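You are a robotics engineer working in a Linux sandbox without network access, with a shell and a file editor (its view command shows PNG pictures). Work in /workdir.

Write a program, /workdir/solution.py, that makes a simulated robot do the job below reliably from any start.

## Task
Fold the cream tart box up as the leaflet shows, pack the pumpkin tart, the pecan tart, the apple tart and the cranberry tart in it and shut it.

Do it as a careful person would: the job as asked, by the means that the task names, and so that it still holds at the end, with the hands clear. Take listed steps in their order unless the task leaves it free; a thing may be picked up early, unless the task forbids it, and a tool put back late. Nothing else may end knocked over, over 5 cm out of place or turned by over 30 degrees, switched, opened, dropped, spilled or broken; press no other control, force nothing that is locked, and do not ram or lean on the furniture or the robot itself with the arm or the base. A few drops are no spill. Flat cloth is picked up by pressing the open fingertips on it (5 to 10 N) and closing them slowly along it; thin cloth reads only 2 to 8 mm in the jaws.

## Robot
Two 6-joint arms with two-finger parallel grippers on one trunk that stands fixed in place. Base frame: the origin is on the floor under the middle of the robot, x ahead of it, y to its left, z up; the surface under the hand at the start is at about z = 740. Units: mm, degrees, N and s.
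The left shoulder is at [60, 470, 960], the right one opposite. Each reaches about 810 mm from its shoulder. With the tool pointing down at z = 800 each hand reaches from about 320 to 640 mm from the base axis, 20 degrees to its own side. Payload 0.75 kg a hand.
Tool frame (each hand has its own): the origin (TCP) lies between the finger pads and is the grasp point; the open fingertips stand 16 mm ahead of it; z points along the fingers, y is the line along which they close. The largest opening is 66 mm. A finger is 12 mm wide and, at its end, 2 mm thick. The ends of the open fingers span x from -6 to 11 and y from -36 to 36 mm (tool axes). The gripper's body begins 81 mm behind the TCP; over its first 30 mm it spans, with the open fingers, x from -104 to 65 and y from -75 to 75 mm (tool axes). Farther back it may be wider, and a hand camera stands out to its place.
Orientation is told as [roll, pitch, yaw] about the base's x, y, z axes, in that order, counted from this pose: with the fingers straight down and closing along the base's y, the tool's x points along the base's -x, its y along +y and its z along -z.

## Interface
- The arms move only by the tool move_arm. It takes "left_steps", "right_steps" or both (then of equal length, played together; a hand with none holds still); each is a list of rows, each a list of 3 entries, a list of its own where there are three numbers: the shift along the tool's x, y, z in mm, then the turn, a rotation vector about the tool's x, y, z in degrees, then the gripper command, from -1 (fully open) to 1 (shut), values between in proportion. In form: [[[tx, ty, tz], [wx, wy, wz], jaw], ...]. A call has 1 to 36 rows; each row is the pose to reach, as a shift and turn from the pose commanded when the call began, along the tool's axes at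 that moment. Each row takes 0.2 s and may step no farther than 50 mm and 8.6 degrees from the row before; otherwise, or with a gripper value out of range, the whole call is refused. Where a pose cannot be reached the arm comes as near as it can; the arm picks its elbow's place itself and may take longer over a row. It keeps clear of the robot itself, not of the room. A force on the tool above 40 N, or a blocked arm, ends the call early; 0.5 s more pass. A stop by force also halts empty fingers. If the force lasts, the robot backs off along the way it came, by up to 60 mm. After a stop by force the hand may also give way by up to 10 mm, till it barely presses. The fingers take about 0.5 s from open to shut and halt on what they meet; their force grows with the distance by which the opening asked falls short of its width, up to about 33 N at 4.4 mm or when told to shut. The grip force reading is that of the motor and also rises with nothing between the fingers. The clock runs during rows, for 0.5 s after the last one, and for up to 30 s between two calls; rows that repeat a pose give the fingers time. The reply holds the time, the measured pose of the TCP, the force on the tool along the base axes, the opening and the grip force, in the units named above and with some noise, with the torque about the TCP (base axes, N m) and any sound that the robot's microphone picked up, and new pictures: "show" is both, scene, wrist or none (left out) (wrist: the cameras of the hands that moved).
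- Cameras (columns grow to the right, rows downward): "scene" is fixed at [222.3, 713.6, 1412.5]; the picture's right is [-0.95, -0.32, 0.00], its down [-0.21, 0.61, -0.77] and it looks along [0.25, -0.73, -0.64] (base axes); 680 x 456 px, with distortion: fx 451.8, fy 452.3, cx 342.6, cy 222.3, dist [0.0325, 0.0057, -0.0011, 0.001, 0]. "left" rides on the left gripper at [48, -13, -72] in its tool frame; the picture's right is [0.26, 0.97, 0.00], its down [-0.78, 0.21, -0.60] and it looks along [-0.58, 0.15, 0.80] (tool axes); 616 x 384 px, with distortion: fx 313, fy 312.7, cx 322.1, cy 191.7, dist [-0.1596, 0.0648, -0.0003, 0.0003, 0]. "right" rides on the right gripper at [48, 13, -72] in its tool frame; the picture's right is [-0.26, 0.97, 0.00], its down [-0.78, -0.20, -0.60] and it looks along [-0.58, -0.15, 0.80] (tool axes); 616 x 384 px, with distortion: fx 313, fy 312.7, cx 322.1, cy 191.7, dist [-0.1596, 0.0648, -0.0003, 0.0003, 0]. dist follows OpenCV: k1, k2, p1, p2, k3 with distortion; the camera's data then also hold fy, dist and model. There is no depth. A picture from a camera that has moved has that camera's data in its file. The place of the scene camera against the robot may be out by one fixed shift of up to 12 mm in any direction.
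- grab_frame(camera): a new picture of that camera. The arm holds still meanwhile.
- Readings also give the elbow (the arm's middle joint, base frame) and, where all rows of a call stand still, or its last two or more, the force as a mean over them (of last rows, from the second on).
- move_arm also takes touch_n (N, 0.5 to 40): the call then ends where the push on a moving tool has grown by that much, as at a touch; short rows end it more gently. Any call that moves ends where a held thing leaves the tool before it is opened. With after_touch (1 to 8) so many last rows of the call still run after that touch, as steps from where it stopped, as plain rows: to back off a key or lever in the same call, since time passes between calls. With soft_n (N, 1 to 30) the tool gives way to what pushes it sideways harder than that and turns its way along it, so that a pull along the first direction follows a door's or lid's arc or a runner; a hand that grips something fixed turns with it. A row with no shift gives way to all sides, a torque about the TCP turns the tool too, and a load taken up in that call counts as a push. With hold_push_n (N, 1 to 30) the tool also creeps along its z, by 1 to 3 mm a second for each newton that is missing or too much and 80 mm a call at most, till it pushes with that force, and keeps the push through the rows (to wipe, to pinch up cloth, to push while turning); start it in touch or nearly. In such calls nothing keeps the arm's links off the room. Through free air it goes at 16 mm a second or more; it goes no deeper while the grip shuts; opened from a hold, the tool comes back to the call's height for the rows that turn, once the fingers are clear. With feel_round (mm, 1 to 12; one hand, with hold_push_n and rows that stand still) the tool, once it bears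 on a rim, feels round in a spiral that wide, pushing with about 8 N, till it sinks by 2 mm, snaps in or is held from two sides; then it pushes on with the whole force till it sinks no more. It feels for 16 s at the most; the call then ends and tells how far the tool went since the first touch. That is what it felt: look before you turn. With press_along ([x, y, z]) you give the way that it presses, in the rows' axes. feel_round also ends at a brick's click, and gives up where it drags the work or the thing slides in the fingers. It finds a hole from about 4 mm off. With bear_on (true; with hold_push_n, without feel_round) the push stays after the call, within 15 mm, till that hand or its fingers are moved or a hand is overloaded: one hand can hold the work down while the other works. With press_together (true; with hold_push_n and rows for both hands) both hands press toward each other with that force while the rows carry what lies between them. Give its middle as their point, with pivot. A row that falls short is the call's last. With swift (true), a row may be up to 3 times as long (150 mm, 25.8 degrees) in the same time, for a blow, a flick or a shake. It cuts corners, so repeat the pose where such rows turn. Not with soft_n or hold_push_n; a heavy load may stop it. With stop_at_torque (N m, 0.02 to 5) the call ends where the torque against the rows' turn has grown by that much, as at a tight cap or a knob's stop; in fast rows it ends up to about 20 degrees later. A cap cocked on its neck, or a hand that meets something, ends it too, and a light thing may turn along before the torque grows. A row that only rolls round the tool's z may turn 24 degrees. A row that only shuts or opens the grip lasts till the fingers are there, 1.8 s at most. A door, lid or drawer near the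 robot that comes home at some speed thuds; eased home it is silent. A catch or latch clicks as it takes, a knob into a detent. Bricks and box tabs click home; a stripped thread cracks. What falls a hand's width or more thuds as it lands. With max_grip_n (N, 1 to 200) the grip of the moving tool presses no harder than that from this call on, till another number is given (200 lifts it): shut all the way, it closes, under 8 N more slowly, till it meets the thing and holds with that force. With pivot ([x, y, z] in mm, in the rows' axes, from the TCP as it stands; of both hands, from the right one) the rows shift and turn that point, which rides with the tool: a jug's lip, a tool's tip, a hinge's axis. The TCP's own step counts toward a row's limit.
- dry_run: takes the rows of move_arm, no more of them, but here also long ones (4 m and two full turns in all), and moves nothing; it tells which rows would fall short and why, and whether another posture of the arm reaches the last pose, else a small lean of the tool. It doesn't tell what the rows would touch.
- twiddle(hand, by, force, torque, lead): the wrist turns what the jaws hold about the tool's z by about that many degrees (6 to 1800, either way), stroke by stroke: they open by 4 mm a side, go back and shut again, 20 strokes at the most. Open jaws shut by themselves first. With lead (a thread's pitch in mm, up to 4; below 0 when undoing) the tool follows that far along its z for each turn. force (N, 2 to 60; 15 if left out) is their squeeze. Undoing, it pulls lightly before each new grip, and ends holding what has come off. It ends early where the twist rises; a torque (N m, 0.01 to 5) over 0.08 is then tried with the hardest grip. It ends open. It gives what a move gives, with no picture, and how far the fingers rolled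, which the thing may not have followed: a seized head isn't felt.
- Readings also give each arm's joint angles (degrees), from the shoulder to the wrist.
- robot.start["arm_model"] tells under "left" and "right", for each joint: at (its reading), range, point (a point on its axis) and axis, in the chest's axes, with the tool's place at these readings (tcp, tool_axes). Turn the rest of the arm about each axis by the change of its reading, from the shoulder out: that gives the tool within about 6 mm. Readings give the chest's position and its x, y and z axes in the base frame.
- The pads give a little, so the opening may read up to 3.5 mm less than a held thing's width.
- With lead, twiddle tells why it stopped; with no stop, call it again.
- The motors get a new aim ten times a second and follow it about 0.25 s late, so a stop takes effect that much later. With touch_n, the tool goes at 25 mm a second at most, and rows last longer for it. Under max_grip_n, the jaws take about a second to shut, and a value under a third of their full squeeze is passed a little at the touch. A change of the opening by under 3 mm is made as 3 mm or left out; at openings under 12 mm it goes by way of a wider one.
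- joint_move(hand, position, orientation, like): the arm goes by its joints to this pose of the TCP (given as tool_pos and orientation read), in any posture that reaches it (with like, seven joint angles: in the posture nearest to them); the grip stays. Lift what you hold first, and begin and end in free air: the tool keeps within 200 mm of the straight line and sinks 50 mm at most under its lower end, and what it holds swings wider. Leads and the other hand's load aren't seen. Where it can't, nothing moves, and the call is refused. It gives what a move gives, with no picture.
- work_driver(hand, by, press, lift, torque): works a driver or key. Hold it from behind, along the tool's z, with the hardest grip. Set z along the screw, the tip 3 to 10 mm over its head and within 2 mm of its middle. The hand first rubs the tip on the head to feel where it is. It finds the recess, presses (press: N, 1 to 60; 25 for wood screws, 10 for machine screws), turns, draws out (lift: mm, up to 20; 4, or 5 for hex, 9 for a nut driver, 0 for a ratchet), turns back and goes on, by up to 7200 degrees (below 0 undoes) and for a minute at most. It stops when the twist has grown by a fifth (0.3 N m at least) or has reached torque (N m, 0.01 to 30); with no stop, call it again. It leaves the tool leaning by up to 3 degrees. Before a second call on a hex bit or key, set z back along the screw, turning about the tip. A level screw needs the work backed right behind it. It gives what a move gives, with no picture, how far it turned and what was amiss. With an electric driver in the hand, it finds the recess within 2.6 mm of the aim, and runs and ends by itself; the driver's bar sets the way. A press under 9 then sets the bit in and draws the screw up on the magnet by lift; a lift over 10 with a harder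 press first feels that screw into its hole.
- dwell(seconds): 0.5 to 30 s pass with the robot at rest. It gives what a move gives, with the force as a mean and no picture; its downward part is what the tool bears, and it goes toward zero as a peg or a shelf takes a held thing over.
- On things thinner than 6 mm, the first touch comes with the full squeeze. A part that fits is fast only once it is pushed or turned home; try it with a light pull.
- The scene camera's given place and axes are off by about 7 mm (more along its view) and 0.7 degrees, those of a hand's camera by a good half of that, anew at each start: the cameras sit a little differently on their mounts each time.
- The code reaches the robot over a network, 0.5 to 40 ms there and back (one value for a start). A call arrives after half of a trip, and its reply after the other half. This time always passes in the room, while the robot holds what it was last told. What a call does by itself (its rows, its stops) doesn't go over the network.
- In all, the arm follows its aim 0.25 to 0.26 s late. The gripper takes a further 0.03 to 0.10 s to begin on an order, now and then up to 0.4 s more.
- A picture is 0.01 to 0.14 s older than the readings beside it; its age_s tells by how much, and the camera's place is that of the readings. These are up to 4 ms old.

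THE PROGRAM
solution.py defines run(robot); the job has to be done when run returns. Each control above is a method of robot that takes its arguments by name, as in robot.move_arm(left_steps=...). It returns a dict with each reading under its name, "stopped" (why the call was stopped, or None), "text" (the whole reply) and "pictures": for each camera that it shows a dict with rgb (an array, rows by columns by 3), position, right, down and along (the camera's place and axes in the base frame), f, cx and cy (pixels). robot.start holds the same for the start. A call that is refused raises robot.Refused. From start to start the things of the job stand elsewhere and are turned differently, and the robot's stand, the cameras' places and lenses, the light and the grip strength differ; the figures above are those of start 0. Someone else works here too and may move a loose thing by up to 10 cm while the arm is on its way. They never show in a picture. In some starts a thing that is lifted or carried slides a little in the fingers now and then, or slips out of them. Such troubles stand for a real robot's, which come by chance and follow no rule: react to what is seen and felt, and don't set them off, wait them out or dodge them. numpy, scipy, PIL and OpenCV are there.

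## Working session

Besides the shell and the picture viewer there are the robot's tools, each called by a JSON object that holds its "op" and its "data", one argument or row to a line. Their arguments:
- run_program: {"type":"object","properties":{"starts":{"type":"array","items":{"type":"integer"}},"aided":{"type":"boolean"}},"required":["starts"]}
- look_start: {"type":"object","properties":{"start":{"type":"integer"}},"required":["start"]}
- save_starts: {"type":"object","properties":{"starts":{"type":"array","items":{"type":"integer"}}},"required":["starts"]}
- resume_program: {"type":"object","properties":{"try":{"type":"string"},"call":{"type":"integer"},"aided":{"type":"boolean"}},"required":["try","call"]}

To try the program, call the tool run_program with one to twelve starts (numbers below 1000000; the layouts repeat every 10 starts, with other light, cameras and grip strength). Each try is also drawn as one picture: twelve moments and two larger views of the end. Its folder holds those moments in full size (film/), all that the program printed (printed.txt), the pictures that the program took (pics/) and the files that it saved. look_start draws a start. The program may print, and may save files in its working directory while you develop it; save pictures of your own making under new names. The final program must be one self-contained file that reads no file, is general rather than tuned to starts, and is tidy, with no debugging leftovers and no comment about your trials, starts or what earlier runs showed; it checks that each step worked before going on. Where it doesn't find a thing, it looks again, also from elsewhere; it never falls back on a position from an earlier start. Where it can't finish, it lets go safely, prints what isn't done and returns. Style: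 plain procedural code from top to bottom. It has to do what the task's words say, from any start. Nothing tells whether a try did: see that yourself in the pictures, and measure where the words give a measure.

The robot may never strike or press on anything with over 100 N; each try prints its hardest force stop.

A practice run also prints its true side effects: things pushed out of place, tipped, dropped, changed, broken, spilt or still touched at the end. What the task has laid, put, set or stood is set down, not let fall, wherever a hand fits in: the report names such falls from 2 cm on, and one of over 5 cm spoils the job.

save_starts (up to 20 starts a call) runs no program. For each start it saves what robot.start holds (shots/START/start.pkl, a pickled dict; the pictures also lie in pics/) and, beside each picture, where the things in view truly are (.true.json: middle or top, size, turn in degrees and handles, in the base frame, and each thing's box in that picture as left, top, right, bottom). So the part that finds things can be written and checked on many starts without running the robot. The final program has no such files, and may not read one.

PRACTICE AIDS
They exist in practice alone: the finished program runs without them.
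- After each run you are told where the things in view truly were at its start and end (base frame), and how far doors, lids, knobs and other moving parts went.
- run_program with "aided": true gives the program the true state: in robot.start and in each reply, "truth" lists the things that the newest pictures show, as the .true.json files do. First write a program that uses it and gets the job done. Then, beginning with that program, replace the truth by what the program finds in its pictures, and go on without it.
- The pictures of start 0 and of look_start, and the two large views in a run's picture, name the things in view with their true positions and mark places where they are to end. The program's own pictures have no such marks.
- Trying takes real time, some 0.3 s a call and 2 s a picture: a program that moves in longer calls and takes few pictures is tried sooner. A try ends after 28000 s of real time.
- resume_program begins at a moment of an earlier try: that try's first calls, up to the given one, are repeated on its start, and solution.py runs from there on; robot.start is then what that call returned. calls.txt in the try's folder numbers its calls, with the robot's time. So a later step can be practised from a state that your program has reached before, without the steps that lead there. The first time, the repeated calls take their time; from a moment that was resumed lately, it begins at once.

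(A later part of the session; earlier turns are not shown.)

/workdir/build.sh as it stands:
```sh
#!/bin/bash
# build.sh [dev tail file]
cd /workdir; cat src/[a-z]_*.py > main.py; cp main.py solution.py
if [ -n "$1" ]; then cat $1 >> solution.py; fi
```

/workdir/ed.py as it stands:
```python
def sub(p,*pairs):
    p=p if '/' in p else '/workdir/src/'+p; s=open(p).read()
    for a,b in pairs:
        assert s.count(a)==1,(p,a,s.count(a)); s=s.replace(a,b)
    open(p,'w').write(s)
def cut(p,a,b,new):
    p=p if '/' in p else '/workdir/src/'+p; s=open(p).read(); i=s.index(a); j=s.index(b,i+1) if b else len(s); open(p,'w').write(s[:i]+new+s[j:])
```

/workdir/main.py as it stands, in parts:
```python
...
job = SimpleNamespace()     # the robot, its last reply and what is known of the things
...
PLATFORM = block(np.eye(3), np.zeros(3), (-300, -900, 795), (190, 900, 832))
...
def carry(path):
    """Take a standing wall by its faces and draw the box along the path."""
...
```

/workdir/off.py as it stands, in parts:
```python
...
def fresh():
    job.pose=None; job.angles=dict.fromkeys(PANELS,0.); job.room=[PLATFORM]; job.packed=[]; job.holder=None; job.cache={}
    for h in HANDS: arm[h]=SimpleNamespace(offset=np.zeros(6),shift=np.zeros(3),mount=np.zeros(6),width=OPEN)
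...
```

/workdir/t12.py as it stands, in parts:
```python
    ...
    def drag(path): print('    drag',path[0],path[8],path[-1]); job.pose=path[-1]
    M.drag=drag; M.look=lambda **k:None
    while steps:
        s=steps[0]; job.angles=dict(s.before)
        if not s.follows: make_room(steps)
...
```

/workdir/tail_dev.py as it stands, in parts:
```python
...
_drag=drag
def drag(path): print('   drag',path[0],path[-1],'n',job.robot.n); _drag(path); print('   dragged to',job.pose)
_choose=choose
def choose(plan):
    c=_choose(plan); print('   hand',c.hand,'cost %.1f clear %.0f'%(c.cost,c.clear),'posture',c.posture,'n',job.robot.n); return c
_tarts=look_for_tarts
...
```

```bash
cd /workdir && cat src/c_see.py src/d_find.py | head -c 29900
```

```text
# ---------------------------------------------------------------- pictures

FINGER_OUTLINES = {
    'left': ([(0, 110), (222, 92), (224, 135), (96, 384), (0, 384)], [(414, 180), (434, 148), (616, 262), (616, 384), (450, 384)]),
    'right': ([(0, 272), (222, 147), (243, 176), (200, 384), (0, 384)], [(420, 95), (616, 113), (616, 384), (545, 384), (420, 135)])}


def make_view(camera, picture):
    """A picture with what is needed to compare it with the model. The jaws are open in all of them."""
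    U, _, V = np.linalg.svd(np.column_stack([picture['right'], picture['down'], picture['along']]))
    view = SimpleNamespace(camera=camera, lens=picture, rgb=picture['rgb'].astype(np.float32), slip=np.zeros(6),
                           place=np.array(picture['position'], float), axes=U @ V)
    view.tone = cv2.GaussianBlur(view.rgb[..., 1], (0, 0), 0.7)
    fingers = np.zeros(view.tone.shape, np.uint8)
    for outline in FINGER_OUTLINES.get(camera, ()):
        cv2.fillPoly(fingers, [np.array(outline)], 1)
    view.free = cv2.dilate(fingers, np.ones((17, 17))) == 0
    balls = [arm_balls(hand, joints(hand), opening(hand)) for hand in HANDS if hand != camera]
    view.balls = [np.concatenate(part) for part in zip(*balls)]
    if camera in HANDS:
        view.read = read_joints(camera)
        p, R = forward(camera, view.read)
        view.place, view.axes = (view.place - p) @ R, R.T @ view.axes
    return view


def photo(camera):
    return make_view(camera, job.robot.grab_frame(camera=camera)['pictures'][camera])


# One vector holds all that is fitted: the box's place, its hinges, and for each arm the joints'
# zero errors, the shoulder's shift and the camera's shift and turn on its mount.
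HINGES = list(PANELS)[1:]
POSE, ANGLES = slice(0, 3), slice(3, 3 + len(HINGES))
FIXES = {hand: slice(ANGLES.stop + 15 * k, ANGLES.stop + 15 * (k + 1)) for k, hand in enumerate(HANDS)}


def state():
    pose = np.zeros(3) if job.pose is None else job.pose
    return np.r_[pose, [job.angles[name] for name in HINGES],
                 np.concatenate([np.r_[arm[hand].offset, arm[hand].shift, arm[hand].mount] for hand in HANDS])]


def adopt(x):
    job.pose, job.angles = x[POSE].copy(), dict(zip(HINGES, x[ANGLES]))


def camera_pose(view, x):
    place, axes, fix = view.place, view.axes, view.slip
    if view.camera in HANDS:
        offset, base, mount = np.split(x[FIXES[view.camera]], [6, 9])
        p, R = forward(view.camera, view.read + offset)
        place, axes, fix = p + base + R @ place, R @ axes, fix + mount
    return place + axes @ fix[:3], axes @ spin(fix[3:])


def project(view, camera, points):
    """Pixels of these points; those behind or far beside the camera fall outside the picture."""
    local, lens = (points - camera[0]) @ camera[1], view.lens
    x, y = np.moveaxis(local[..., :2] / np.maximum(local[..., 2:], 1e-3), -1, 0)
    k1, k2, p1, p2, _ = lens['dist']
    r2 = np.minimum(x * x + y * y, 3)
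    radial = 1 + k1 * r2 + k2 * r2 * r2
    return np.stack([lens['f'] * (x * radial + 2 * p1 * x * y + p2 * r2) + lens['cx'],
                     lens['fy'] * (y * radial + 2 * p2 * x * y + p1 * r2) + lens['cy']], -1)


def pick_pixels(image, pixels):
    """The image's values at these pixels, zero outside it."""
    flat = np.clip(pixels, -9, 9999).astype(np.float32).reshape(-1, 2)
    padded = np.concatenate([flat, np.zeros((1024 - len(flat) % 1024, 2), np.float32)]).reshape(-1, 1024, 2)
    values = cv2.remap(image.astype(np.float32, copy=False), padded, None, cv2.INTER_LINEAR)
    return values.reshape(-1, *image.shape[2:])[:len(flat)].reshape(pixels.shape[:-1] + image.shape[2:])


def in_sight(view, camera, points, blocks=()):
    """Whether the points are in the picture and not behind fingers, an arm or one of the blocks."""
    pixels, rays = project(view, camera, points), points - camera[0]
    height, width = view.free.shape
    seen = (pick_pixels(view.free, pixels) > 0.99) & (np.abs(pixels - [width / 2, height / 2]) < [width / 2 - 4, height / 2 - 4]).all(-1)
    middles, radii = view.balls[0] - camera[0], view.balls[1]
    length2, along = (rays ** 2).sum(-1, keepdims=True), rays @ middles.T
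    t = np.clip(along / length2, 0, 1)
    seen &= ((middles ** 2).sum(-1) - 2 * t * along + t * t * length2 > (radii + 6) ** 2).all(-1)
    for R, middle, half in [PLATFORM, *blocks]:
        start, rate = (camera[0] - middle) @ R, rays @ R + 1e-9
        near, far = (-half * np.sign(rate) - start) / rate, (half * np.sign(rate) - start) / rate
        seen &= np.maximum(near.max(-1), 0) > np.minimum(far.min(-1), 1)
    return seen


# ---------------------------------------------------------------- fitting the box's edges

def lay_edges():
    """Points along the cut edges and the creases of the flat blank."""
    rows = []

    def along(k, a, b, crease):
        length = np.linalg.norm(b - a)
        count = int((length - 4) / 4)
        for t in (np.arange(count) + 0.5) / max(count, 1):
            rows.append((k, crease, *(a + (b - a) * (2 + t * (length - 4)) / length), *((b - a) / length)))

    for k, (name, panel) in enumerate(PANELS.items()):
        children = [p for p in PANELS.values() if p.parent == name]
        for a, b in zip(panel.outline, np.roll(panel.outline, -1, 0)):
            def on_hinge(p):
                return abs((a - p.hinge) @ p.outward) < 0.1 and abs((b - p.hinge) @ p.outward) < 0.1
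            if not any(on_hinge(child) for child in children):
                along(k, a, b, on_hinge(panel))
    for x in (-45.5, 45.5):
        slot = np.array([(x - 18.5, -76.3, 0), (x - 18.5, -71.9, 0), (x + 18.5, -71.9, 0), (x + 18.5, -76.3, 0)])
        for a, b in zip(slot, np.roll(slot, -1, 0)):
            along(0, a, b, False)
    rows = np.array(rows)
    rows = rows[(rows[:, 3] > -186) | (np.abs(np.abs(rows[:, 2]) - 44) > 20)]
    return SimpleNamespace(panel=rows[:, 0].astype(int), crease=rows[:, 1] > 0, point=rows[:, 2:5], along=rows[:, 5:])


def lineage(name):
    return [name] + lineage(PANELS[name].parent) if name != 'floor' else []


EDGES = lay_edges()
PARENTS = np.array([list(PANELS).index(panel.parent or 'floor') for panel in PANELS.values()])
CARRIES = np.array([[hinge in lineage(name) for hinge in HINGES] for name in PANELS])


def table_depth(points):
    return points @ job.edge[0] - job.edge[1]


def outline_in(view, x, without=()):
    """The edges that this view should show, each with its pixel and the way from the card across it."""
    camera, (Q, origin) = camera_pose(view, x), frame(x[POSE])
    R, t = (np.array(part) for part in zip(*folded(dict(zip(HINGES, x[ANGLES]))).values()))
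    R, t, k = Q @ R, origin + t @ Q.T, EDGES.panel
    points, along = t[k] + np.einsum('nij,nj->ni', R[k], EDGES.point), np.einsum('nij,nj->ni', R[k], EDGES.along)
    normal, sight = R[k, :, 2], unit(camera[0] - points)
    out, facing = np.cross(along, normal), (normal * sight).sum(1)
    across = unit(np.cross(along, sight)) * np.sign(facing)[:, None]
    fine = np.abs(facing) > 0.15
    fine &= ~EDGES.crease | (facing * (R[PARENTS[k], :, 2] * sight).sum(1) < -0.03)
    fine &= ~CARRIES[k][:, [HINGES.index(name) for name in without]].any(1)
    points = points + CARD * np.where(EDGES.crease[:, None], across, normal * np.sign(facing)[:, None])
    fine &= in_sight(view, camera, points, job.packed)
    k, points, across, out, sight = k[fine], points[fine], across[fine], out[fine], sight[fine]
    hidden, backed = np.zeros((2, len(k)), bool)
    for j, panel in enumerate(PANELS.values()):
        eye, rays = (camera[0] - t[j]) @ R[j], (points + 2 * across - camera[0]) @ R[j]
        reach = -eye[2] / (rays[:, 2] + 1e-9)
        hit = eye + rays * reach[:, None]
        inward = unit(np.cross(Z, np.roll(panel.outline, -1, 0) - panel.outline))
        depth = (hit @ inward.T - (panel.outline * inward).sum(1)).min(1)
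        gap = (1 - reach) * np.linalg.norm(rays, axis=1)
        hidden |= (depth > -1.5) & (gap > 1) & (reach > 0) & (k != j)
        backed |= (depth > 0) & (gap <= 1) & (k != j)
    pixels = project(view, camera, points)
    crisp = ~backed | (~EDGES.crease[fine] & ((out * sight).sum(1) > 0.3))
    ground = points - sight * ((points[:, 2] - TABLE) / np.maximum(sight[:, 2], 0.05))[:, None]
    crisp &= (table_depth(ground) > 0) & (distance(ground, job.fixed) > 0)
    edges = dict(panel=k, points=points, pixels=pixels, crisp=crisp, way=unit(project(view, camera, points + 0.1 * across) - pixels))
    tangent = unit(project(view, camera, points + 0.1 * along[fine]) - pixels)
    edges['way'] = unit(edges['way'] - tangent * (edges['way'] * tangent).sum(1, keepdims=True))
    return SimpleNamespace(camera=camera, R=R, t=t, **{name: value[~hidden] for name, value in edges.items()})


def seek_edges(view, edges, radius):
    """How far across each edge the picture steps from light to dark, and how clearly (0 to 1)."""
    s = np.arange(-radius - 1, radius + 1.01, 0.25)
    pixels = edges.pixels[:, None] + edges.way[:, None] * s[:, None]
    side = edges.way[:, None, ::-1] * [1.5, -1.5]
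    tone = sum(pick_pixels(view.tone, pixels + k * side) for k in (-1, 0, 1))
    step = (tone[:, :-8] - tone[:, 8:]) / (tone.max(1, keepdims=True) + 30)
    step = np.where(edges.crisp[:, None], step, 2 * np.abs(step)) * (pick_pixels(view.free, pixels)[:, 4:-4] > 0.99)
    peak = np.zeros_like(step)
    peak[:, 1:-1] = step[:, 1:-1] * (step[:, 1:-1] >= step[:, :-2]) * (step[:, 1:-1] > step[:, 2:])
    best = (np.minimum(peak, 0.2 + 0.3 * peak) * (1 - 0.5 * (s[4:-4] / radius) ** 2)).argmax(1)
    return s[4:-4][best], np.clip((peak[np.arange(len(best)), best] - 0.05) / 0.12, 0, 1)


def pixel_rates(view, x, edges):
    """How the edges' pixels move with each entry of the state and with the view's own slip."""
    P, (place, axes) = edges.points, edges.camera

    def about(axis, point):
        return np.radians(np.cross(axis, P - point))

    moves = np.zeros((len(P), 3, len(x) + 6))
    moves[:, :, :2] = np.eye(3)[:, :2]
    moves[:, :, 2] = about(Z, frame(x[POSE])[1])
    for j, name in enumerate(HINGES):
        R, t, panel = edges.R[j + 1], edges.t[j + 1], PANELS[name]
        moves[:, :, ANGLES.start + j] = about(R @ panel.axis, t + R @ panel.hinge) * CARRIES[edges.panel, j, None]
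    moves[:, :, -6:-3] = -axes
    moves[:, :, -3:] = np.stack([-about(axis, place) for axis in axes.T], -1)
    if view.camera in HANDS:
        first, shoulder = FIXES[view.camera].start, SHOULDER[view.camera]
        joint_axes, elbow, wrist, _ = chain(view.camera, view.read + x[first:first + 6])
        for j, (axis, point) in enumerate(zip(joint_axes, (shoulder, shoulder, elbow, wrist, wrist, wrist))):
            moves[:, :, first + j] = -about(axis, point + x[first + 6:first + 9])
        moves[:, :, first + 6:first + 9] = -np.eye(3)
        moves[:, :, first + 9:first + 15] = moves[:, :, -6:]
    return np.stack([project(view, edges.camera, P + 0.1 * e) - edges.pixels for e in np.eye(3)], -1) * 10 @ moves


SLIP = np.array([0.5, 0.5, 0.5, 0.12, 0.12, 0.12])


def refine(views, x, prior, spread, radii, without=(), slip=SLIP):
    """Pull the model's edges onto those of the pictures; gives the state and how unsure each entry is."""
    n, x = len(x), x.copy()
    weight = 1 / np.maximum(np.r_[spread, np.tile(slip, len(views))], 1e-4) ** 2
    for radius in radii:
        found = []
        for i, view in enumerate(views):
            edges = outline_in(view, x, without)
            offset, clear = seek_edges(view, edges, radius)
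            rates = np.einsum('ni,nij->nj', edges.way, pixel_rates(view, x, edges))
            found.append((np.r_[:n, n + 6 * i:n + 6 * i + 6], rates, offset, clear * np.where(edges.crisp, 1, 0.5)))
        away, change = np.r_[x - prior, np.concatenate([view.slip for view in views])], np.zeros(len(weight))
        for scale in (radius, radius / 2, radius / 4, radius / 4):
            H, g = np.diag(weight), -weight * away
            for columns, rates, offset, clear in found:
                w = clear / (1 + ((offset - rates @ change[columns]) / scale) ** 2) ** 2 / 2
                H[np.ix_(columns, columns)] += (rates.T * w) @ rates
                g[columns] += (rates.T * w) @ offset
            change = np.linalg.solve(H, g)
        x += change[:n]
        for view, step in zip(views, change[n:].reshape(-1, 6)):
            view.slip = view.slip + step
    return x, np.sqrt(np.diag(np.linalg.inv(H))[:n])


def agreement(view, x, without=(), radius=2):
    """For each panel: how many edge points the picture bears out, and how many it should show."""
    edges = outline_in(view, x, without)
    weight = np.where(edges.crisp, 1, 0.4)
    clear = seek_edges(view, edges, radius)[1]
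    return np.array([np.bincount(edges.panel, w, len(PANELS)) for w in (clear * weight, weight)])


def merit(views, x, without=(), radius=2):
    return sum(agreement(view, x, without, radius).sum(1) @ [1, -0.4] for view in views)


def slide_outline(view, x, columns, spans, steps, without=()):
    """Try a grid of changes of three entries of the state; gives the few that suit the picture best."""
    edges = outline_in(view, x, without)
    rates = pixel_rates(view, x, edges)[edges.crisp][::2][:, :, columns]
    pixels, way = edges.pixels[edges.crisp][::2], edges.way[edges.crisp][::2]
    tone = cv2.GaussianBlur(np.log(view.tone + 10), (0, 0), 2)
    slope = np.dstack(np.gradient(tone)[::-1]) * view.free[..., None]
    slope /= np.maximum(np.linalg.norm(slope, axis=2, keepdims=True), 0.06)
    grid = np.array(list(itertools.product(*[np.arange(-a, a + 1e-6, b) for a, b in zip(spans, steps)])))
    slopes = pick_pixels(slope, pixels + np.einsum('nij,gj->gni', rates, grid))
    score, best = (np.maximum(-(slopes * way).sum(-1), 0) ** 3).sum(1), []
    for _ in range(3):
        best.append(grid[score.argmax()])
        score[(np.abs(grid - best[-1]) <= 2.5 * np.array(steps)).all(1)] = -1
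    return best


# ---------------------------------------------------------------- finding things on the table

CELL = 6.0
GRID = np.stack(np.meshgrid(np.arange(0, 1000, CELL), np.arange(-700, 800, CELL), indexing='ij'), -1)
BOARD_TOP = 12.0
WOOD = np.array([108, 76, 58.0])


def at_height(points, height):
    return np.concatenate([points, np.full(points.shape[:-1] + (1,), TABLE + height)], -1)


def colours(view):
    """The picture's colours as logarithms over the colour that the table has in it."""
    if not hasattr(view, 'colours'):
        camera, points = camera_pose(view, state()), at_height(GRID[45:125:2, 40:200:2].reshape(-1, 2), 0)
        logs = np.log(cv2.GaussianBlur(view.rgb, (0, 0), 0.8) + 5)
        seen = pick_pixels(logs, project(view, camera, points))[in_sight(view, camera, points)]
        table = np.log(WOOD)
        for reach in (0.5, 0.35, 0.25, 0.25):
            away = seen - table
            near = (np.abs(away[:, 1]) < reach) & (np.ptp(away, axis=1) < reach / 2)
            table = np.median(seen[near], 0) if near.sum() > 20 else table
        view.colours = (logs - table).astype(np.float32)
    return view.colours


def not_robot(c):
    return (c[..., 0] > -0.3) | (c[..., 2] - c[..., 0] < 0.3)


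def like_card(c):
    return np.clip((c[..., 2] - 0.55) / 0.2, -1, 1) * not_robot(c)


def like_board(c):
    tests = (c[..., 1] - 0.35, 2 * (c[..., 1] - c[..., 2] - 0.03), 2 * (c[..., 0] - c[..., 1] + 0.22))
    return np.clip(np.min(tests, 0) / 0.08, -1, 1) * not_robot(c)


def like_table(c):
    wood = (np.abs(c[..., 1] + 0.1) < 0.5) & (np.abs(c[..., 0] - c[..., 1]) < 0.09) & (np.abs(c[..., 2] - c[..., 1]) < 0.12)
    return np.where(wood, 1.0, -1.0) * not_robot(c)


def plan_view(views, likeness, height, behind=()):
    """What the views show at this height above the table: for each cell, from -1 (unlike) to 1 (like)."""
    points, total, count = at_height(GRID, height), 0, 0
    for view in views:
        camera = camera_pose(view, state())
        value = pick_pixels(likeness(colours(view)), project(view, camera, points)) * in_sight(view, camera, points, behind)
        total, count = total + value, count + np.abs(value)
    return (total / (count + 0.5)).astype(np.float32)


def search(views, likeness, points, weights, yaws, near=None, keep_off=()):
    """Places (x, y, yaw) where weighted points of a thing suit the views best, with their scores."""
    level = np.round(points[:, 2] / 20).astype(int)
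    layers = {k: plan_view(views, likeness, points[level == k, 2].mean()) for k in set(level)}
    scores = np.zeros((len(yaws),) + GRID.shape[:2], np.float32)
    for score, yaw in zip(scores, yaws):
        cells = np.round((points @ turn(Z, yaw).T)[:, :2] / CELL).astype(int)
        for k, layer in layers.items():
            corner = np.minimum(cells[level == k].min(0), 0)
            kernel = np.zeros(np.maximum(cells[level == k].max(0), 0) - corner + 1, np.float32)
            np.add.at(kernel, tuple((cells[level == k] - corner).T), weights[level == k] / np.abs(weights).sum())
            score += cv2.filter2D(layer, -1, kernel, anchor=(int(-corner[1]), int(-corner[0])), borderType=cv2.BORDER_CONSTANT)
    if near is not None:
        scores[:, np.linalg.norm(GRID - near[:2], axis=-1) > 180] = -1
    scores[:, distance(at_height(GRID, 0), keep_off) < 0] = -1
    found = []
    for _ in range(3):
        k, i, j = np.unravel_index(scores.argmax(), scores.shape)
        found.append((np.r_[GRID[i, j], yaws[k]], scores[k, i, j]))
        scores[max(k - 3, 0):k + 4, max(i - 4, 0):i + 5, max(j - 4, 0):j + 5] = -1
    return found


def lattice(xs, ys, zs=(0,)):
    return np.stack(np.meshgrid(xs, ys, zs), -1).reshape(-1, 3).astype(float)


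def card_points(angles, spacing):
    """Points all over the card, in the box's frame."""
    flat, points = lattice(np.arange(-126, 127, spacing), np.arange(-183, 328, spacing)), []
    for (R, t), panel in zip(folded(angles).values(), PANELS.values()):
        inward = np.cross(Z, np.roll(panel.outline, -1, 0) - panel.outline)
        points.append(t + flat[(flat @ inward.T >= (panel.outline * inward).sum(1)).all(1)] @ R.T)
    return np.vstack(points)


def search_box(views, yaws, near=None):
    card, ground = card_points(job.angles, 9), lattice(np.arange(-210, 211, 6), np.arange(-260, 400, 6))
    away = (np.linalg.norm(ground[:, None, :2] - card[:, :2], axis=-1) - 0.4 * card[:, 2]).min(1)
    ring = ground[(away > 10) & (away < 28)]
    weights = np.r_[np.full(len(card), 1 / len(card)), np.full(len(ring), -1 / len(ring))]
    return search(views, like_card, np.vstack([card, ring]), weights, yaws, near)


def search_leaflet(views):
    """The leaflet is a sheet that leans back from the middle of its lower edge."""
    def sheet(xs, ups):
        return lattice(xs, ups) @ turn(X, 63).T

    paper = sheet(np.arange(-200, 201, 10), (8, 45, 90, 135, 180, 225))
    around = np.vstack([lattice(np.arange(-230, 231, 10), (-10, -18)), sheet((-245, -235, -225, 225, 235, 245), np.arange(0, 140, 15))])
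    weights = np.r_[np.full(len(paper), 1 / len(paper)), np.full(len(around), -1 / len(around))]
    blank = [(R, middle, half + [0, 0, 5]) for R, middle, half in box_blocks()]
    return search(views, like_card, np.vstack([paper, around]), weights, np.arange(-150, 1, 5), keep_off=blank)[0]


def search_board(views, near=None):
    points = lattice(np.arange(-105, 106, 5), np.arange(-120, 121, 5), (BOARD_TOP,))
    outside = (np.abs(points[:, :2]) - [85, 100]).max(1)
    weights = 1.0 * ((outside < -2) & (outside > -18)) - 0.8 * (outside > 4)
    return search(views, like_board, points, weights, np.arange(-90, 90, 3), near)[0]


def search_table_edge(views, covered):
    """The table's near edge as the direction across it and its distance from the base."""
    wood = plan_view(views, like_table, 0, covered)
    near = np.linalg.norm(GRID - [300, 50], axis=-1) < 480
    best = (-np.inf, None, None)
    for angle in np.arange(-70, 71):
        inward = turn(Z, angle)[:, 0]
        bins = np.clip(GRID[near] @ inward[:2] / CELL, 0, 199).astype(int)
        score = np.correlate(np.bincount(bins, wood[near], 200), np.r_[-np.ones(8), np.ones(8)], 'valid')[15:70]
        best = max(best, (score.max(), inward, (score.argmax() + 23) * CELL), key=lambda found: found[0])
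    return best[1:]


# ---------------------------------------------------------------- looking

VIEW_AXES = np.array([turn(turn(Z, heading)[:, 0], lean) @ turn(Z, roll) @ DOWN for roll in range(0, 360, 30)
                      for lean in (0, 15, 30) for heading in range(0, 360 if lean else 1, 45)])


def viewpoints(hand, target, distances):
    """Joint angles, in free air, from which the hand's camera has the target in the open part of its picture."""
    view = job.first_views[hand]
    offsets = [view.place + d * unit(view.axes @ [0, -0.2, 1]) for d in distances]
    p = np.concatenate([target - VIEW_AXES @ offset for offset in offsets])
    q, room = inverse(hand, p, np.tile(VIEW_AXES, (len(offsets), 1, 1)))
    q = q[0][(room[0] > 12) & (p[:, 2] > TABLE + 100)]
    return q[air(hand, q, other=False) > 45]


def imagine(hand, q):
    """The view that the hand would have at these joint angles, with the other arm parked."""
    view = SimpleNamespace(**vars(job.first_views[hand]))
    view.read, view.slip = q - arm[hand].offset, np.zeros(6)
    view.balls = arm_balls(OTHER[hand], parked(OTHER[hand]), OPEN)
    return view


def information(view, x):
    edges = outline_in(view, x)
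    rates = np.einsum('ni,nij->nj', edges.way, pixel_rates(view, x, edges))
    H = (rates.T * np.where(edges.crisp, 0.3, 0.03)) @ rates
    return H[:-6, :-6] - H[:-6, -6:] @ np.linalg.solve(H[-6:, -6:] + np.diag(1 / SLIP ** 2), H[-6:, :-6])


def telling_views(hands, targets, distances, spread, count):
    """One viewpoint after another, each the one that adds most to what the earlier ones tell."""
    x, choices, random = state(), [], np.random.default_rng(job.looks)
    job.looks += 1
    for hand in hands:
        qs = np.vstack([viewpoints(hand, target, distances) for target in targets])
        choices += [(hand, q, information(imagine(hand, q), x) * np.outer(spread, spread)) for q in random.permutation(qs)[:count]]
    known = np.eye(len(x))
    while choices:
        gains = [np.linalg.slogdet(known + H)[1] - np.abs(q - joints(hand)).max() / 150 for hand, q, H in choices]
        hand, q, H = choices.pop(int(np.argmax(gains)))
        try:
            view = photo_from(hand, q)
        except (Trouble, job.robot.Refused):
            continue
        known += H
        yield view


def park(hand):
    if np.abs(joints(hand) - parked(hand)).max() > 8:
        travel(hand, parked(hand))


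def photo_from(hand, q):
    park(OTHER[hand])
    travel(hand, q)
    return still_photo(hand)


def still_photo(hand):
    grip(hand, OPEN) if arm[hand].width < OPEN else None
    wait(0.5)
    return photo(hand)


def on_table(point):
    Q, t = frame(job.pose)
    return t + Q @ point


def share(views, x, without=()):
    """Number of edge points that the views bear out, and their share of those expected."""
    found, expected = sum(agreement(view, x, without).sum(1) for view in views)
    return found, found / (expected + 1)


def line_up(view, x, spans):
    """Turn and shift the camera of one view until it agrees with the flat blank; says whether it does."""
    view.slip, tries = np.zeros(6), []
    for guess in slide_outline(view, x, [-3, -2, -1], spans, (0.7, 0.7, 2)):
        view.slip = np.r_[0, 0, 0, guess]
        refine([view], x, x, 0 * x, (12, 8, 5, 3), slip=[12, 12, 12, 5, 5, 5])
        tries.append((merit([view], x), view.slip))
        view.slip = np.zeros(6)
    view.slip = max(tries, key=lambda t: t[0])[1]
    found, part = share([view], x)
    return found > 40 and part > 0.6


def calibrate(blank_spread=(25, 25, 4)):
    """Fit both arms' errors and the blank's place to pictures of the flat blank."""
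    prior, spread = state(), np.zeros(len(state()))
    spread[POSE] = blank_spread
    for hand in HANDS:
        prior[FIXES[hand]], spread[FIXES[hand]] = 0, [1, 0.5, 0.5, 2, 2, 3, 7, 2, 2, 3, 3, 4, 0.3, 0.3, 0.3]
    x, views = state(), []
    for hand in HANDS:
        wanted, misses = np.zeros(len(x)), 0
        wanted[FIXES[hand]] = spread[FIXES[hand]]
        for view in telling_views([hand], [on_table([0, y, 0]) for y in (-30, 80)], (240, 320), wanted, 120):
            if line_up(view, x, (9, 9, 8)):
                views.append(view)
                x, _ = refine(views, x, prior, spread, (4, 4))
                adopt(x)
            else:
                misses += 1
            if misses > 3 or sum(v.camera == hand for v in views) == 9:
                break
        if sum(v.camera == hand for v in views) < 9:
            return None
    x, _ = refine(views, x, prior, spread, (3, 3))
    if min(share([view], x)[1] for view in views) < 0.5 or max(np.abs(view.slip / SLIP).max() for view in views) > 6:
        return None
    adopt(x)
    for hand in HANDS:
        arm[hand].offset, arm[hand].shift, arm[hand].mount = np.split(x[FIXES[hand]], [6, 9])
        arm[hand].q = joints(hand)
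        arm[hand].p, arm[hand].R = measured(hand)
    return views


def overview():
    views = []
    for hand in HANDS:
        for y in (-30, 260):
            qs = viewpoints(hand, np.array([460, -MIRROR[hand] * y, TABLE]), (430,))
            qs = qs[forward(hand, qs)[0][:, 0] < 400]
            views.append(photo_from(hand, qs[np.abs(qs - parked(hand)).sum(1).argmin()]))
    park(hand)
    return views + [photo('scene')]


def leaflet_blocks(pose):
    Q, t = frame(pose)
    return [block(Q @ turn(X, 63), t, (-215, 0, -10), (215, 300, 4)), block(Q, t, (-215, 0, 0), (215, 195, 20))]


def board_block(pose):
    return block(*frame(pose), (-87, -102, 0), (87, 102, 36))


def survey(views):
    """Find the blank, the leaflet, the board and the table's edge, and calibrate the arms."""
    for _ in range(4):
        views = views + overview()
        job.pose = search_box(views, np.arange(-180, 180, 4))[0][0]
        job.room = [PLATFORM] + leaflet_blocks(search_leaflet(views)[0])
        close = calibrate()
        if close:
            break
        views = []
    else:
        raise Trouble('the flat blank was not found')
    views = close + views
    leaflet, job.board = leaflet_blocks(search_leaflet(views)[0]), search_board(views)[0]
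    job.fixed = [PLATFORM] + leaflet
    job.room = job.fixed + [board_block(job.board)]
    job.edge = search_table_edge(views, [(R, middle, half + 5) for R, middle, half in job.room[1:] + box_blocks()])


def box_spread(ranges, moved):
    spread = np.zeros(len(state()))
    spread[POSE] = moved, moved, moved / 2
    spread[ANGLES] = [np.ptp(ranges[name]) / 3 if name in ranges else 2.5 * (job.angles[name] != 0) for name in HINGES]
    return spread


def place_box(views, prior, ranges, wide):
    """Fit the box's place by the panels whose hinges are known."""
    spread, starts = box_spread({}, 15), [prior]
    if wide:
        for pose, _ in search_box(views, prior[2] + np.arange(-44, 45, 4), prior):
            starts.append(np.r_[pose, prior[3:]])
    best = (-np.inf, prior)
    for start in starts:
        for view in views:
            view.slip = np.zeros(6)
        view = max(views, key=lambda v: outline_in(v, start, ranges).crisp.sum())
        guesses = slide_outline(view, start, [0, 1, 2], (20, 20, 9), (2, 2, 1.5), ranges)
        for guess in [np.zeros(3)] + guesses:
            x = np.r_[start[POSE] + guess, start[3:]]
            x, _ = refine(views, x, x, spread, (6, 4, 3), ranges)
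            best = max(best, (merit(views, x, ranges), x), key=lambda found: found[0])
    return best[1]


def fit_box(views, ranges, wide=False):
    """The state that suits the views, with the hinges named in ranges sought between their limits."""
    prior, spread = state(), box_spread(ranges, 15)
    beam, todo = [place_box(views, prior, ranges, wide)], [name for name in HINGES if name in ranges]
    prior[POSE] = beam[0][POSE]
    for view in views:
        view.slip = np.zeros(6)
    while todo:
        name, tries = todo.pop(0), []
        k, values = ANGLES.start + HINGES.index(name), np.arange(ranges[name][0], ranges[name][1] + 1, 3.0)
        if name == 'wall top':
            continue
        for x in beam:
            trial = np.tile(x, (len(values), 1))
            trial[:, k] = values
            if name == 'inner wall':
                trial[:, k - 1] = np.clip(values * 0.5 + 0.5 * (prior[k - 1] - prior[k]), -10, 90)
                trial[:, k] -= trial[:, k - 1]
            score = np.array([merit(views, t, todo, 3) for t in trial])
            for _ in range(2):
                i = score.argmax()
                t, _ = refine(views, trial[i], prior, spread, (4, 3), todo)
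                tries.append((merit(views, t, todo) - ((t[k] - prior[k]) / spread[k]) ** 2 / 2, t))
                score[max(i - 2, 0):i + 3] = -np.inf
        tries.sort(key=lambda found: -found[0])
        beam = [t for m, t in tries[:2] if m == tries[0][0] or (m > tries[0][0] - 8 and np.abs(t - tries[0][1]).max() > 4)]
    return refine(views, beam[0], prior, spread, (3, 2))


def look(ranges=None, wide=False):
    """Look at the box from as many sides as it takes to know its place and the hinges named in ranges."""
    ranges, views = ranges or {}, []
    moving = [name for name in HINGES if set(lineage(name)) & set(ranges)] or ['floor']
    places = folded(job.angles)
    middle = np.mean([places[name][1] + places[name][0] @ PANELS[name].outline.mean(0) for name in moving], 0)
    targets = [on_table(middle * t) for t in (0.3, 0.8)]
    for view in telling_views(HANDS, targets, (330,) if wide else (250, 310), box_spread(ranges, 5), 30):
        views.append(view)
        if len(views) < 2:
            continue
        x, uns
```

```bash
cd /workdir && cat src/c_see.py src/d_find.py | tail -c +29901; cat t8.py | head -30; cat m.py g.py c.py
```

```text
ure = fit_box(views, ranges, wide)
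        found, expected = sum(agreement(v, x) for v in views)
        shown = all(found[k] >= 0.45 * expected[k] - 2 for k in range(len(PANELS)))
        if found.sum() > 80 and found.sum() > 0.65 * expected.sum() and (shown or len(views) > 3) and unsure[:2].max() < 1:
            adopt(x)
            return views
        wide = wide or found.sum() < 0.5 * expected.sum()
        if len(views) == 5:
            break
    raise Trouble('the box is not where or as it should be')


def glance(hands):
    """Check from where the hands hover that the box is still there, and correct its place a little."""
    views, prior = [still_photo(hand) for hand in hands], state()
    x, _ = refine(views, prior, prior, box_spread({}, 2), (7, 4, 3))
    found, expected = sum(agreement(view, x).sum(1) for view in views)
    if found < 0.5 * expected - 5 or np.abs(x - prior)[POSE].max() > 8:
        raise Trouble('the box is not where it was')
    if found > 25:
        job.pose = x[POSE]
from off import *
import sys
np.set_printoptions(precision=0,suppress=True,linewidth=200)
def snap(k):
    run=glob.glob(f'runs/07[01]_start{k}')[0]; fresh(); L=dev.load(run); d=[d for d in L if d['tag']=='surveyed'][0]; dev.restore(vars(M),d); job.reply=[d['r'] for d in L if 'left_tool_pos' in d['r']][-1]
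if __name__=='__main__':
    snap(0); ang=dict(job.angles)
    P=lattice(np.arange(300,521,40),np.arange(-100,221,40),np.arange(-30,71,20))
    for s in fold_steps():
        t=time.time()
        try: plan=s.plan(ang,s.name)
        except Trouble as e: print(s.words,e); ang.update(s.after); continue
        t1=time.time(); sc=rate(plan,P,3); best={h:v[0].max((1,2)) for h,v in sc.items()}; b=np.max(list(best.values()),0); room=standing_room(plan.boxes,P,job.room); b[room<8]=-99
        print(f'{s.words:32}',len(plan.work),len(plan.helps),'clear %.0f'%max(c.clear for c in plan.work),'t %.1f %.1f'%(t1-t,time.time()-t1),'best %.1f'%b.max(),P[b.argmax()],[(h,int((v[room>8]>b.max()-6).sum())) for h,v in best.items()],int((b>-40).sum()),int((room>8).sum()))
        ang.update(s.after)
import sys,cv2,glob,numpy as np,dev
from mont import mont
# m.py run cols scale [call numbers | tags]
run=glob.glob(f'runs/{sys.argv[1]}*')[0]; cols=int(sys.argv[2]); scale=float(sys.argv[3]); rest=sys.argv[4:]; ims=[]
for d in dev.load(run):
    for c,p in (d['r'].get('pictures') or {}).items():
        if not rest or str(d['n']) in rest or d['tag'] in rest or any('-' in x and int(x.split('-')[0])<=d['n']<=int(x.split('-')[1]) for x in rest):
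            im=np.ascontiguousarray(p['rgb'][...,::-1]); cv2.putText(im,f"{d['n']} {c} {d['tag']}",(5,22),0,.8,(0,255,255),2); ims.append(im)
mont(ims,cols,scale=scale); print(len(ims))
from off import *
import sys
# g.py run calls... : overlay of the model as the program had it
L=dev.load(glob.glob(f'runs/{sys.argv[1]}*')[0]); ims=[]; fresh(); dev.restore(vars(M),[x for x in L if x['tag']=='surveyed'][0])
for d in L:
    if 'left_tool_pos' in d['r']: job.reply=d['r']
    if d['r'].get('pictures') and (str(d['n']) in sys.argv[2:] or any('-' in x and int(x.split('-')[0])<=d['n']<=int(x.split('-')[1]) for x in sys.argv[2:])):
        dev.restore(vars(M),d)
        for c,p in d['r']['pictures'].items():
            v=make_view(c,p); v.d=d; x0=state(); x,_=refine([v],x0,x0,box_spread({},2),(7,4,3)); print(d['n'],agreement(v,x).sum(1).round(),(x-x0)[:3].round(1)); ims.append(draw(v,x))
mont(ims,min(3,len(ims)))
import dev,numpy as np,sys,glob
# c.py run a b : list calls
L=dev.load(glob.glob(f'runs/{sys.argv[1]}*')[0]); a,b=int(sys.argv[2]),int(sys.argv[3]); f=lambda v:' '.join('%.0f'%x for x in v)
for d in L:
    if not a<=d['n']<=b or d['call']=='mark': continue
    r=d['r']; kw=d['kw']; h=kw.get('hand') or ('left' if 'left_steps' in kw else 'right' if 'right_steps' in kw else None)
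    if h: print(d['n'],d['call'][:5],h[0],len(kw.get(h+'_steps',[])),'p',f(r[h+'_tool_pos']),'o',f(r[h+'_orientation']),'F',f(r[h+'_force']),'w %.1f'%r[h+'_opening'],r['stopped'] or '',*[l for l in r['text'].split('\n') if 'heard' in l.lower()])
    elif d['call']=='grab_frame':
        T={t['name']:t for t in r.get('truth') or []}; bx=T.get('cream tart box'); print(d['n'],'photo',kw['camera'],bx and (f(bx['centre']),bx['yaw']))
```

```bash
cd /workdir && python - <<'E'
from ed import sub,cut
sub('/workdir/tail_dev.py',("_drag(path); print('   dragged to',job.pose)\n","_drag(path)\n_carry=carry\ndef carry(path): print('   carry',path[0],path[-1],'n',job.robot.n); _carry(path)\n"))
sub('/workdir/t12.py',("M.drag=drag;","M.drag=M.carry=drag;"),("s=steps[0]; job.angles=dict(s.before)","s=steps[0]; job.angles=dict(s.before); job.locked=len(steps)<11"))
sub('/workdir/off.py',("job.holder=None; job.cache={}","job.holder=None; job.cache={}; job.edge=(X,0); job.fixed=[PLATFORM]"))
E
./build.sh; (timeout 560 python t12.py 5 6 > v/t12a.txt 2>&1 &  timeout 560 python t12.py 8 2 > v/t12b.txt 2>&1; wait); cat v/t12a.txt v/t12b.txt
```

```text
start 5 [317. 141.  16.] t 0.0
    drag [317. 141.  16.] [354. 155.  16.] [390. 170.  16.]
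lls l 15/18;     drag [390. 170.  16.] [395. 170.  16.] [400. 170.  16.]
fls r -0/14;     drag [400. 170.  16.] [380. 172.  17.] [360. 175.  18.]
lrs l 18/18; frs l 14/14; flfe r 16/16;     drag [360. 175.  18.] [340. 162.   6.] [320. 150.  -6.]
frfe r 16/16;     drag [320. 150.  -6.] [340.  88. -12.] [360.  25. -18.]
flbe l 15/15; frbe l 16/16;     drag [360.  25. -18.] [340.  88.  -6.] [320. 150.   6.]
liw l 11/14; ffw r 12/13; riwiali r 9/11; llf l 14/18;     drag [320. 150.   6.] [340.  88.   6.] [360.  25.   6.]
fbw l 12/12; fllw l 5/8; frlw l 4/8; flf l 12/12; ppt r 10[-28. -26.] 13/13; ppt r 20[ 30. -28.] 14/14; pat r 28[-29.  30.] 9/9; pct r 35[27. 32.] -1/-1; sl r 15/15; t 49
start 6 [422. 137.  62.] t 0.0
    drag [422. 137.  62.] [401. 123.  62.] [380. 110.  62.]
lls l 18/18; fls r 15/15; lrs l 18/18; frs l 12/14;     drag [380. 110.  62.] [380. 118.  46.] [380. 125.  30.]
flfe r 16/16;     drag [380. 125.  30.] [380.  88.   6.] [380.  50. -18.]
frfe r 16/16; flbe l 16/16; frbe l 16/16;     drag [380.  50. -18.] [360. 100. -12.] [340. 150.  -6.]
liw l 14/14; ffw r 8/13; riwiali r 7/11; llf l 18/18;     drag [340. 150.  -6.] [370.  75.   0.] [400.   0.   6.]
fbw l 12/12; fllw l 7/8; frlw l 5/8; flf l 11/12; ppt r 10[-28. -26.] 13/13; ppt r 20[ 30. -28.] 12/14; pat r 28[-29.  30.] 9/9; pct r 35[27. 32.] -1/-1; sl r 15/15; t 52
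start 8 [425. 154.  67.] t 0.0
    drag [425. 154.  67.] [403. 155.  67.] [380. 155.  67.]
lls l 18/18; fls r 14/14; lrs l 18/18;     drag [380. 155.  67.] [370. 152.  49.] [360. 150.  30.]
frs l 14/14; flfe r 16/16;     drag [360. 150.  30.] [340. 138.  12.] [320. 125.  -6.]
frfe r 16/16;     drag [320. 125.  -6.] [350. 100.  -6.] [380.  75.  -6.]
flbe l -1/-1;     drag [380.  75.  -6.] [350. 100.  -6.] [320. 125.  -6.]
frbe l 16/16;     drag [320. 125.  -6.] [330. 150.   6.] [340. 175.  18.]
liw l 7/11; ffw r 9/12;     drag [340. 175.  18.] [360. 112.  12.] [380.  50.   6.]
riwiali r -2/11;     drag [380.  50.   6.] [400.  38.  12.] [420.  25.  18.]
llf l -0/18; fbw l -0/12; fllw l -0/8;     drag [420.  25.  18.] [390.  50.  18.] [360.  75.  18.]
frlw l 3/8; flf l 4/12; ppt r 10[-31. -28.] 4/7; ppt r 28[ 28. -28.] 1/4; pat r 35[-31.  24.] -2/-2; pct r 42[25. 32.] -5/-5; sl r 4/15; t 44
start 2 [484.   2.  14.] t 0.0
    drag [484.   2.  14.] [462.  71.  14.] [440. 140.  14.]
lls l 18/18; fls r 15/15; lrs l 18/18;     drag [440. 140.  14.] [410.  70.  16.] [380.   0.  18.]
frs l 12/15; flfe r 16/16; frfe r 12/16;     drag [380.   0.  18.] [380.  62.   0.] [380. 125. -18.]
flbe l 16/16; frbe l 16/16; liw l 14/14; ffw r 11/13;     drag [380. 125. -18.] [380.  38.  -6.] [380. -50.   6.]
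riwiali r 2/11; llf l 18/18; fbw l 12/12; fllw l 5/8; frlw l 5/8; flf l 11/12;     drag [380. -50.   6.] [380. -38. -12.] [380. -25. -30.]
ppt r 10[ 31. -29.] 13/13; ppt r 20[-30. -28.] 13/13; pat r 10[31. 32.] 13/17; pct r 0[-29.  30.] 17/17; sl r 11/15; t 61
```

```bash
cd /workdir; tail -qn1 runs/07*/out.txt; ls runs/072_start0; cat runs/072_start0/out.txt | cut -c1-200
```

```text
calls 70 robot s 86.1 real s 135 cpu 15 00:59:56
calls 71 robot s 84.9 real s 137 cpu 15 00:59:55
calls 77 robot s 86.6 real s 149 cpu 16 01:03:17
calls 70 robot s 83.8 real s 147 cpu 15 01:03:17
calls 70 robot s 85.0 real s 147 cpu 15 01:03:40
calls 70 robot s 86.5 real s 145 cpu 15 01:03:17
calls 70 robot s 85.0 real s 149 cpu 15 01:03:40
calls 70 robot s 87.5 real s 149 cpu 16 01:03:39
calls 70 robot s 84.7 real s 148 cpu 15 01:03:36
calls 70 robot s 87.1 real s 149 cpu 15 01:03:17
calls 801 robot s 1263.1 real s 2185 cpu 208 01:20:45
calls 603 robot s 952.6 real s 1728 cpu 152 01:20:43
calls 88 robot s 106.5 real s 202 cpu 26 01:20:45
calls.txt
film
film.png
log.pkl
out.txt
pics
printed.txt
solution.py
   tarts pumpkin [-130.6 -269.1] err [6.2 0.8 0. ] pecan [-130.7 -355.7] err [ 6.6 -0.7  0. ] apple [ -33.1 -270.6] err [7.6 0.2 0. ] cranberry [ -33.1 -356.8] err [ 8.9 -0.8  0. ] n 75
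0 lift the left side n 75 t 91
   drag [433.1  19.3  13. ] [420. 100.  30.] n 75
   dragged to [420. 100.  30.]
   look 2 [423.1  86.4  19.8] err [-0.1 -1.  -0.2]  n 92
   hand left cost 1.5 clear 18 posture 0 n 92
   look 2 [426.9  87.5  20.3] err [ 0.8 -0.8 -0.7] LS 18/17 n 121
1 fold the left side n 121 t 182
   hand right cost 0.0 clear 18 posture 0 n 121
   look 2 [427.5  88.6  20.6] err [ 0.4  0.2 -0.4] LS 87/87 LFE -15/-14 LBE -14/-14 n 146
2 lift the right side n 146 t 230
   hand left cost 1.5 clear 18 posture 0 n 146
   look 3 [422.4  89.5  21.1] err [1.2 0.1 0.2] RS 19/20 n 177
3 fold the right side n 177 t 281
   hand left cost 2.0 clear 18 posture 0 n 177
   look 4 [421.5  89.7  21.2] err [ 0.4 -0.7 -0.7] RS 87/87 RFE -14/-14 RBE -13/-14 n 209
4 fold the left front ear n 209 t 338
   hand right cost 0.0 clear 18 posture 0 n 209
   look 2 [422.3  88.5  21.2] err [ 0.1 -0.8 -0.7] LS 76/77 LFE 88/87 n 239
5 fold the right front ear n 239 t 386
   drag [422.3  88.5  21.2] [380. 125. -18.] n 239
   dragged to [380. 125. -18.]
   look 2 [389.  114.8  13.2] err [-0.2 -0.6  0.2]  n 255
   drag [389.  114.8  13.2] [380. 125. -18.] n 255
   dragged to [380. 125. -18.]
   look 2 [372.9 125.9  10. ] err [-0.3 -0.4  0.1]  n 272
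   drag [372.9 125.9  10. ] [380. 125. -18.] n 272
   dragged to [380. 125. -18.]
   look 2 [372.2 129.6   9.6] err [ 0.  -0.8 -0.4]  n 289
   hand right cost 10.0 clear 18 posture 0 n 289
   look 4 [372.4 130.    9.5] err [-0.8  0.6 -0.5] RS 76/77 RFE 87/87 n 322
6 fold the left back ear n 322 t 519
   drag [372.4 130.    9.5] [380. 125. -18.] n 322
   dragged to [380. 125. -18.]
   look 2 [373.5 130.1   9.3] err [ 0.3 -0.2 -0.6]  n 338
   drag [373.5 130.1   9.3] [380. 125. -18.] n 338
   dragged to [380. 125. -18.]
   look 4 [372.8 130.4   9.1] err [0.6 0.1 0.1]  n 361
   drag [372.8 130.4   9.1] [380. 125. -18.] n 361
   dragged to [380. 125. -18.]
   look 4 [372.8 130.2   8.8] err [ 0.6 -1.2 -0.2]  n 386
   drag [372.8 130.2   8.8] [380. 125. -18.] n 386
   dragged to [380. 125. -18.]
   look 4 [372.3 131.2   8.6] err [ 0.2 -0.1 -0.4]  n 410
Trying to fold the left back ear: no hand reaches.
   look 4 [372.2 130.8   8.6] err [ 0.  -0.6 -0.4]  n 426
   drag [372.2 130.8   8.6] [380. 125. -18.] n 426
   dragged to [380. 125. -18.]
   look 4 [373.2 130.8   8.4] err [ 1.  -0.5 -0.6]  n 450
   drag [373.2 130.8   8.4] [380. 125. -18.] n 450
   dragged to [380. 125. -18.]
   look 2 [371.5 131.3   8.1] err [ 0.3 -0.   0.2]  n 467
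   drag [371.5 131.3   8.1] [380. 125. -18.] n 467
   dragged to [380. 125. -18.]
   look 4 [371.1 131.1   8. ] err [-0.1 -0.2  0. ]  n 492
   drag [371.1 131.1   8. ] [380. 125. -18.] n 492
   dragged to [380. 125. -18.]
   look 2 [370.8 131.4   7.9] err [-0.4 -1.  -0.1]  n 509
Trying to fold the left back ear: no hand reaches.
   look 2 [370.8 131.4   7.9] err [-0.4 -1.  -0.1]  n 517
   drag [370.8 131.4   7.9] [380. 125. -18.] n 517
   dragged to [380. 125. -18.]
   look 2 [371.  131.4   7.9] err [ 0.9 -1.  -0.1]  n 534
   drag [371.  131.4   7.9] [380. 125. -18.] n 534
   dragged to [380. 125. -18.]
   look 4 [371.6 131.5   7.5] err [ 0.5 -0.8 -0.5]  n 560
   drag [371.6 131.5   7.5] [380. 125. -18.] n 560
   dragged to [380. 125. -18.]
   look 4 [372.8 130.8   6.9] err [-0.4 -0.5 -0.1]  n 584
   drag [372.8 130.8   6.9] [380. 125. -18.] n 584
   dragged to [380. 125. -18.]
   look 4 [371.7 130.9   6.6] err [ 0.5 -0.4 -0.4]  n 609
   hand left cost 14.0 clear 18 posture 0 n 609
Trying to fold the left back ear: the box has moved.
   look 4 [361.6 100.2   5.8] err [ 0.5 -0.1 -0.2]  n 640
   drag [361.6 100.2   5.8] [380. 125. -18.] n 640
   dragged to [380. 125. -18.]
   look 4 [379.6 120.5   2.9] err [ 0.4 -0.9 -0.1]  n 665
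   drag [379.6 120.5   2.9] [380. 125. -18.] n 665
   dragged to [380. 125. -18.]
   look 4 [377.9 128.1   1.9] err [ 0.7 -1.2 -0. ]  n 688
   drag [377.9 128.1   1.9] [380. 125. -18.] n 688
   dragged to [380. 125. -18.]
   look 4 [375.3 129.2   1.5] err [ 0.1 -0.2 -0.4]  n 711
   drag [375.3 129.2   1.5] [380. 125. -18.] n 711
   dragged to [380. 125. -18.]
   look 4 [376.1 128.8   1.2] err [-0.1 -0.6 -0.8]  n 733
   hand left cost 8.0 clear 18 posture 0 n 733
   look 4 [376.5 129.1   1.2] err [ 0.3 -0.2 -0.7] LS 81/80 LBE 91/92 n 767
7 fold the right back ear n 767 t 1211
   hand left cost 0.0 clear 18 posture 0 n 767
   look 4 [375.8 128.9   1.2] err [-0.3 -0.4 -0.7] RBE 91/92 n 801
calls 801 robot s 1263.1 real s 2185 cpu 208 01:20:45
```

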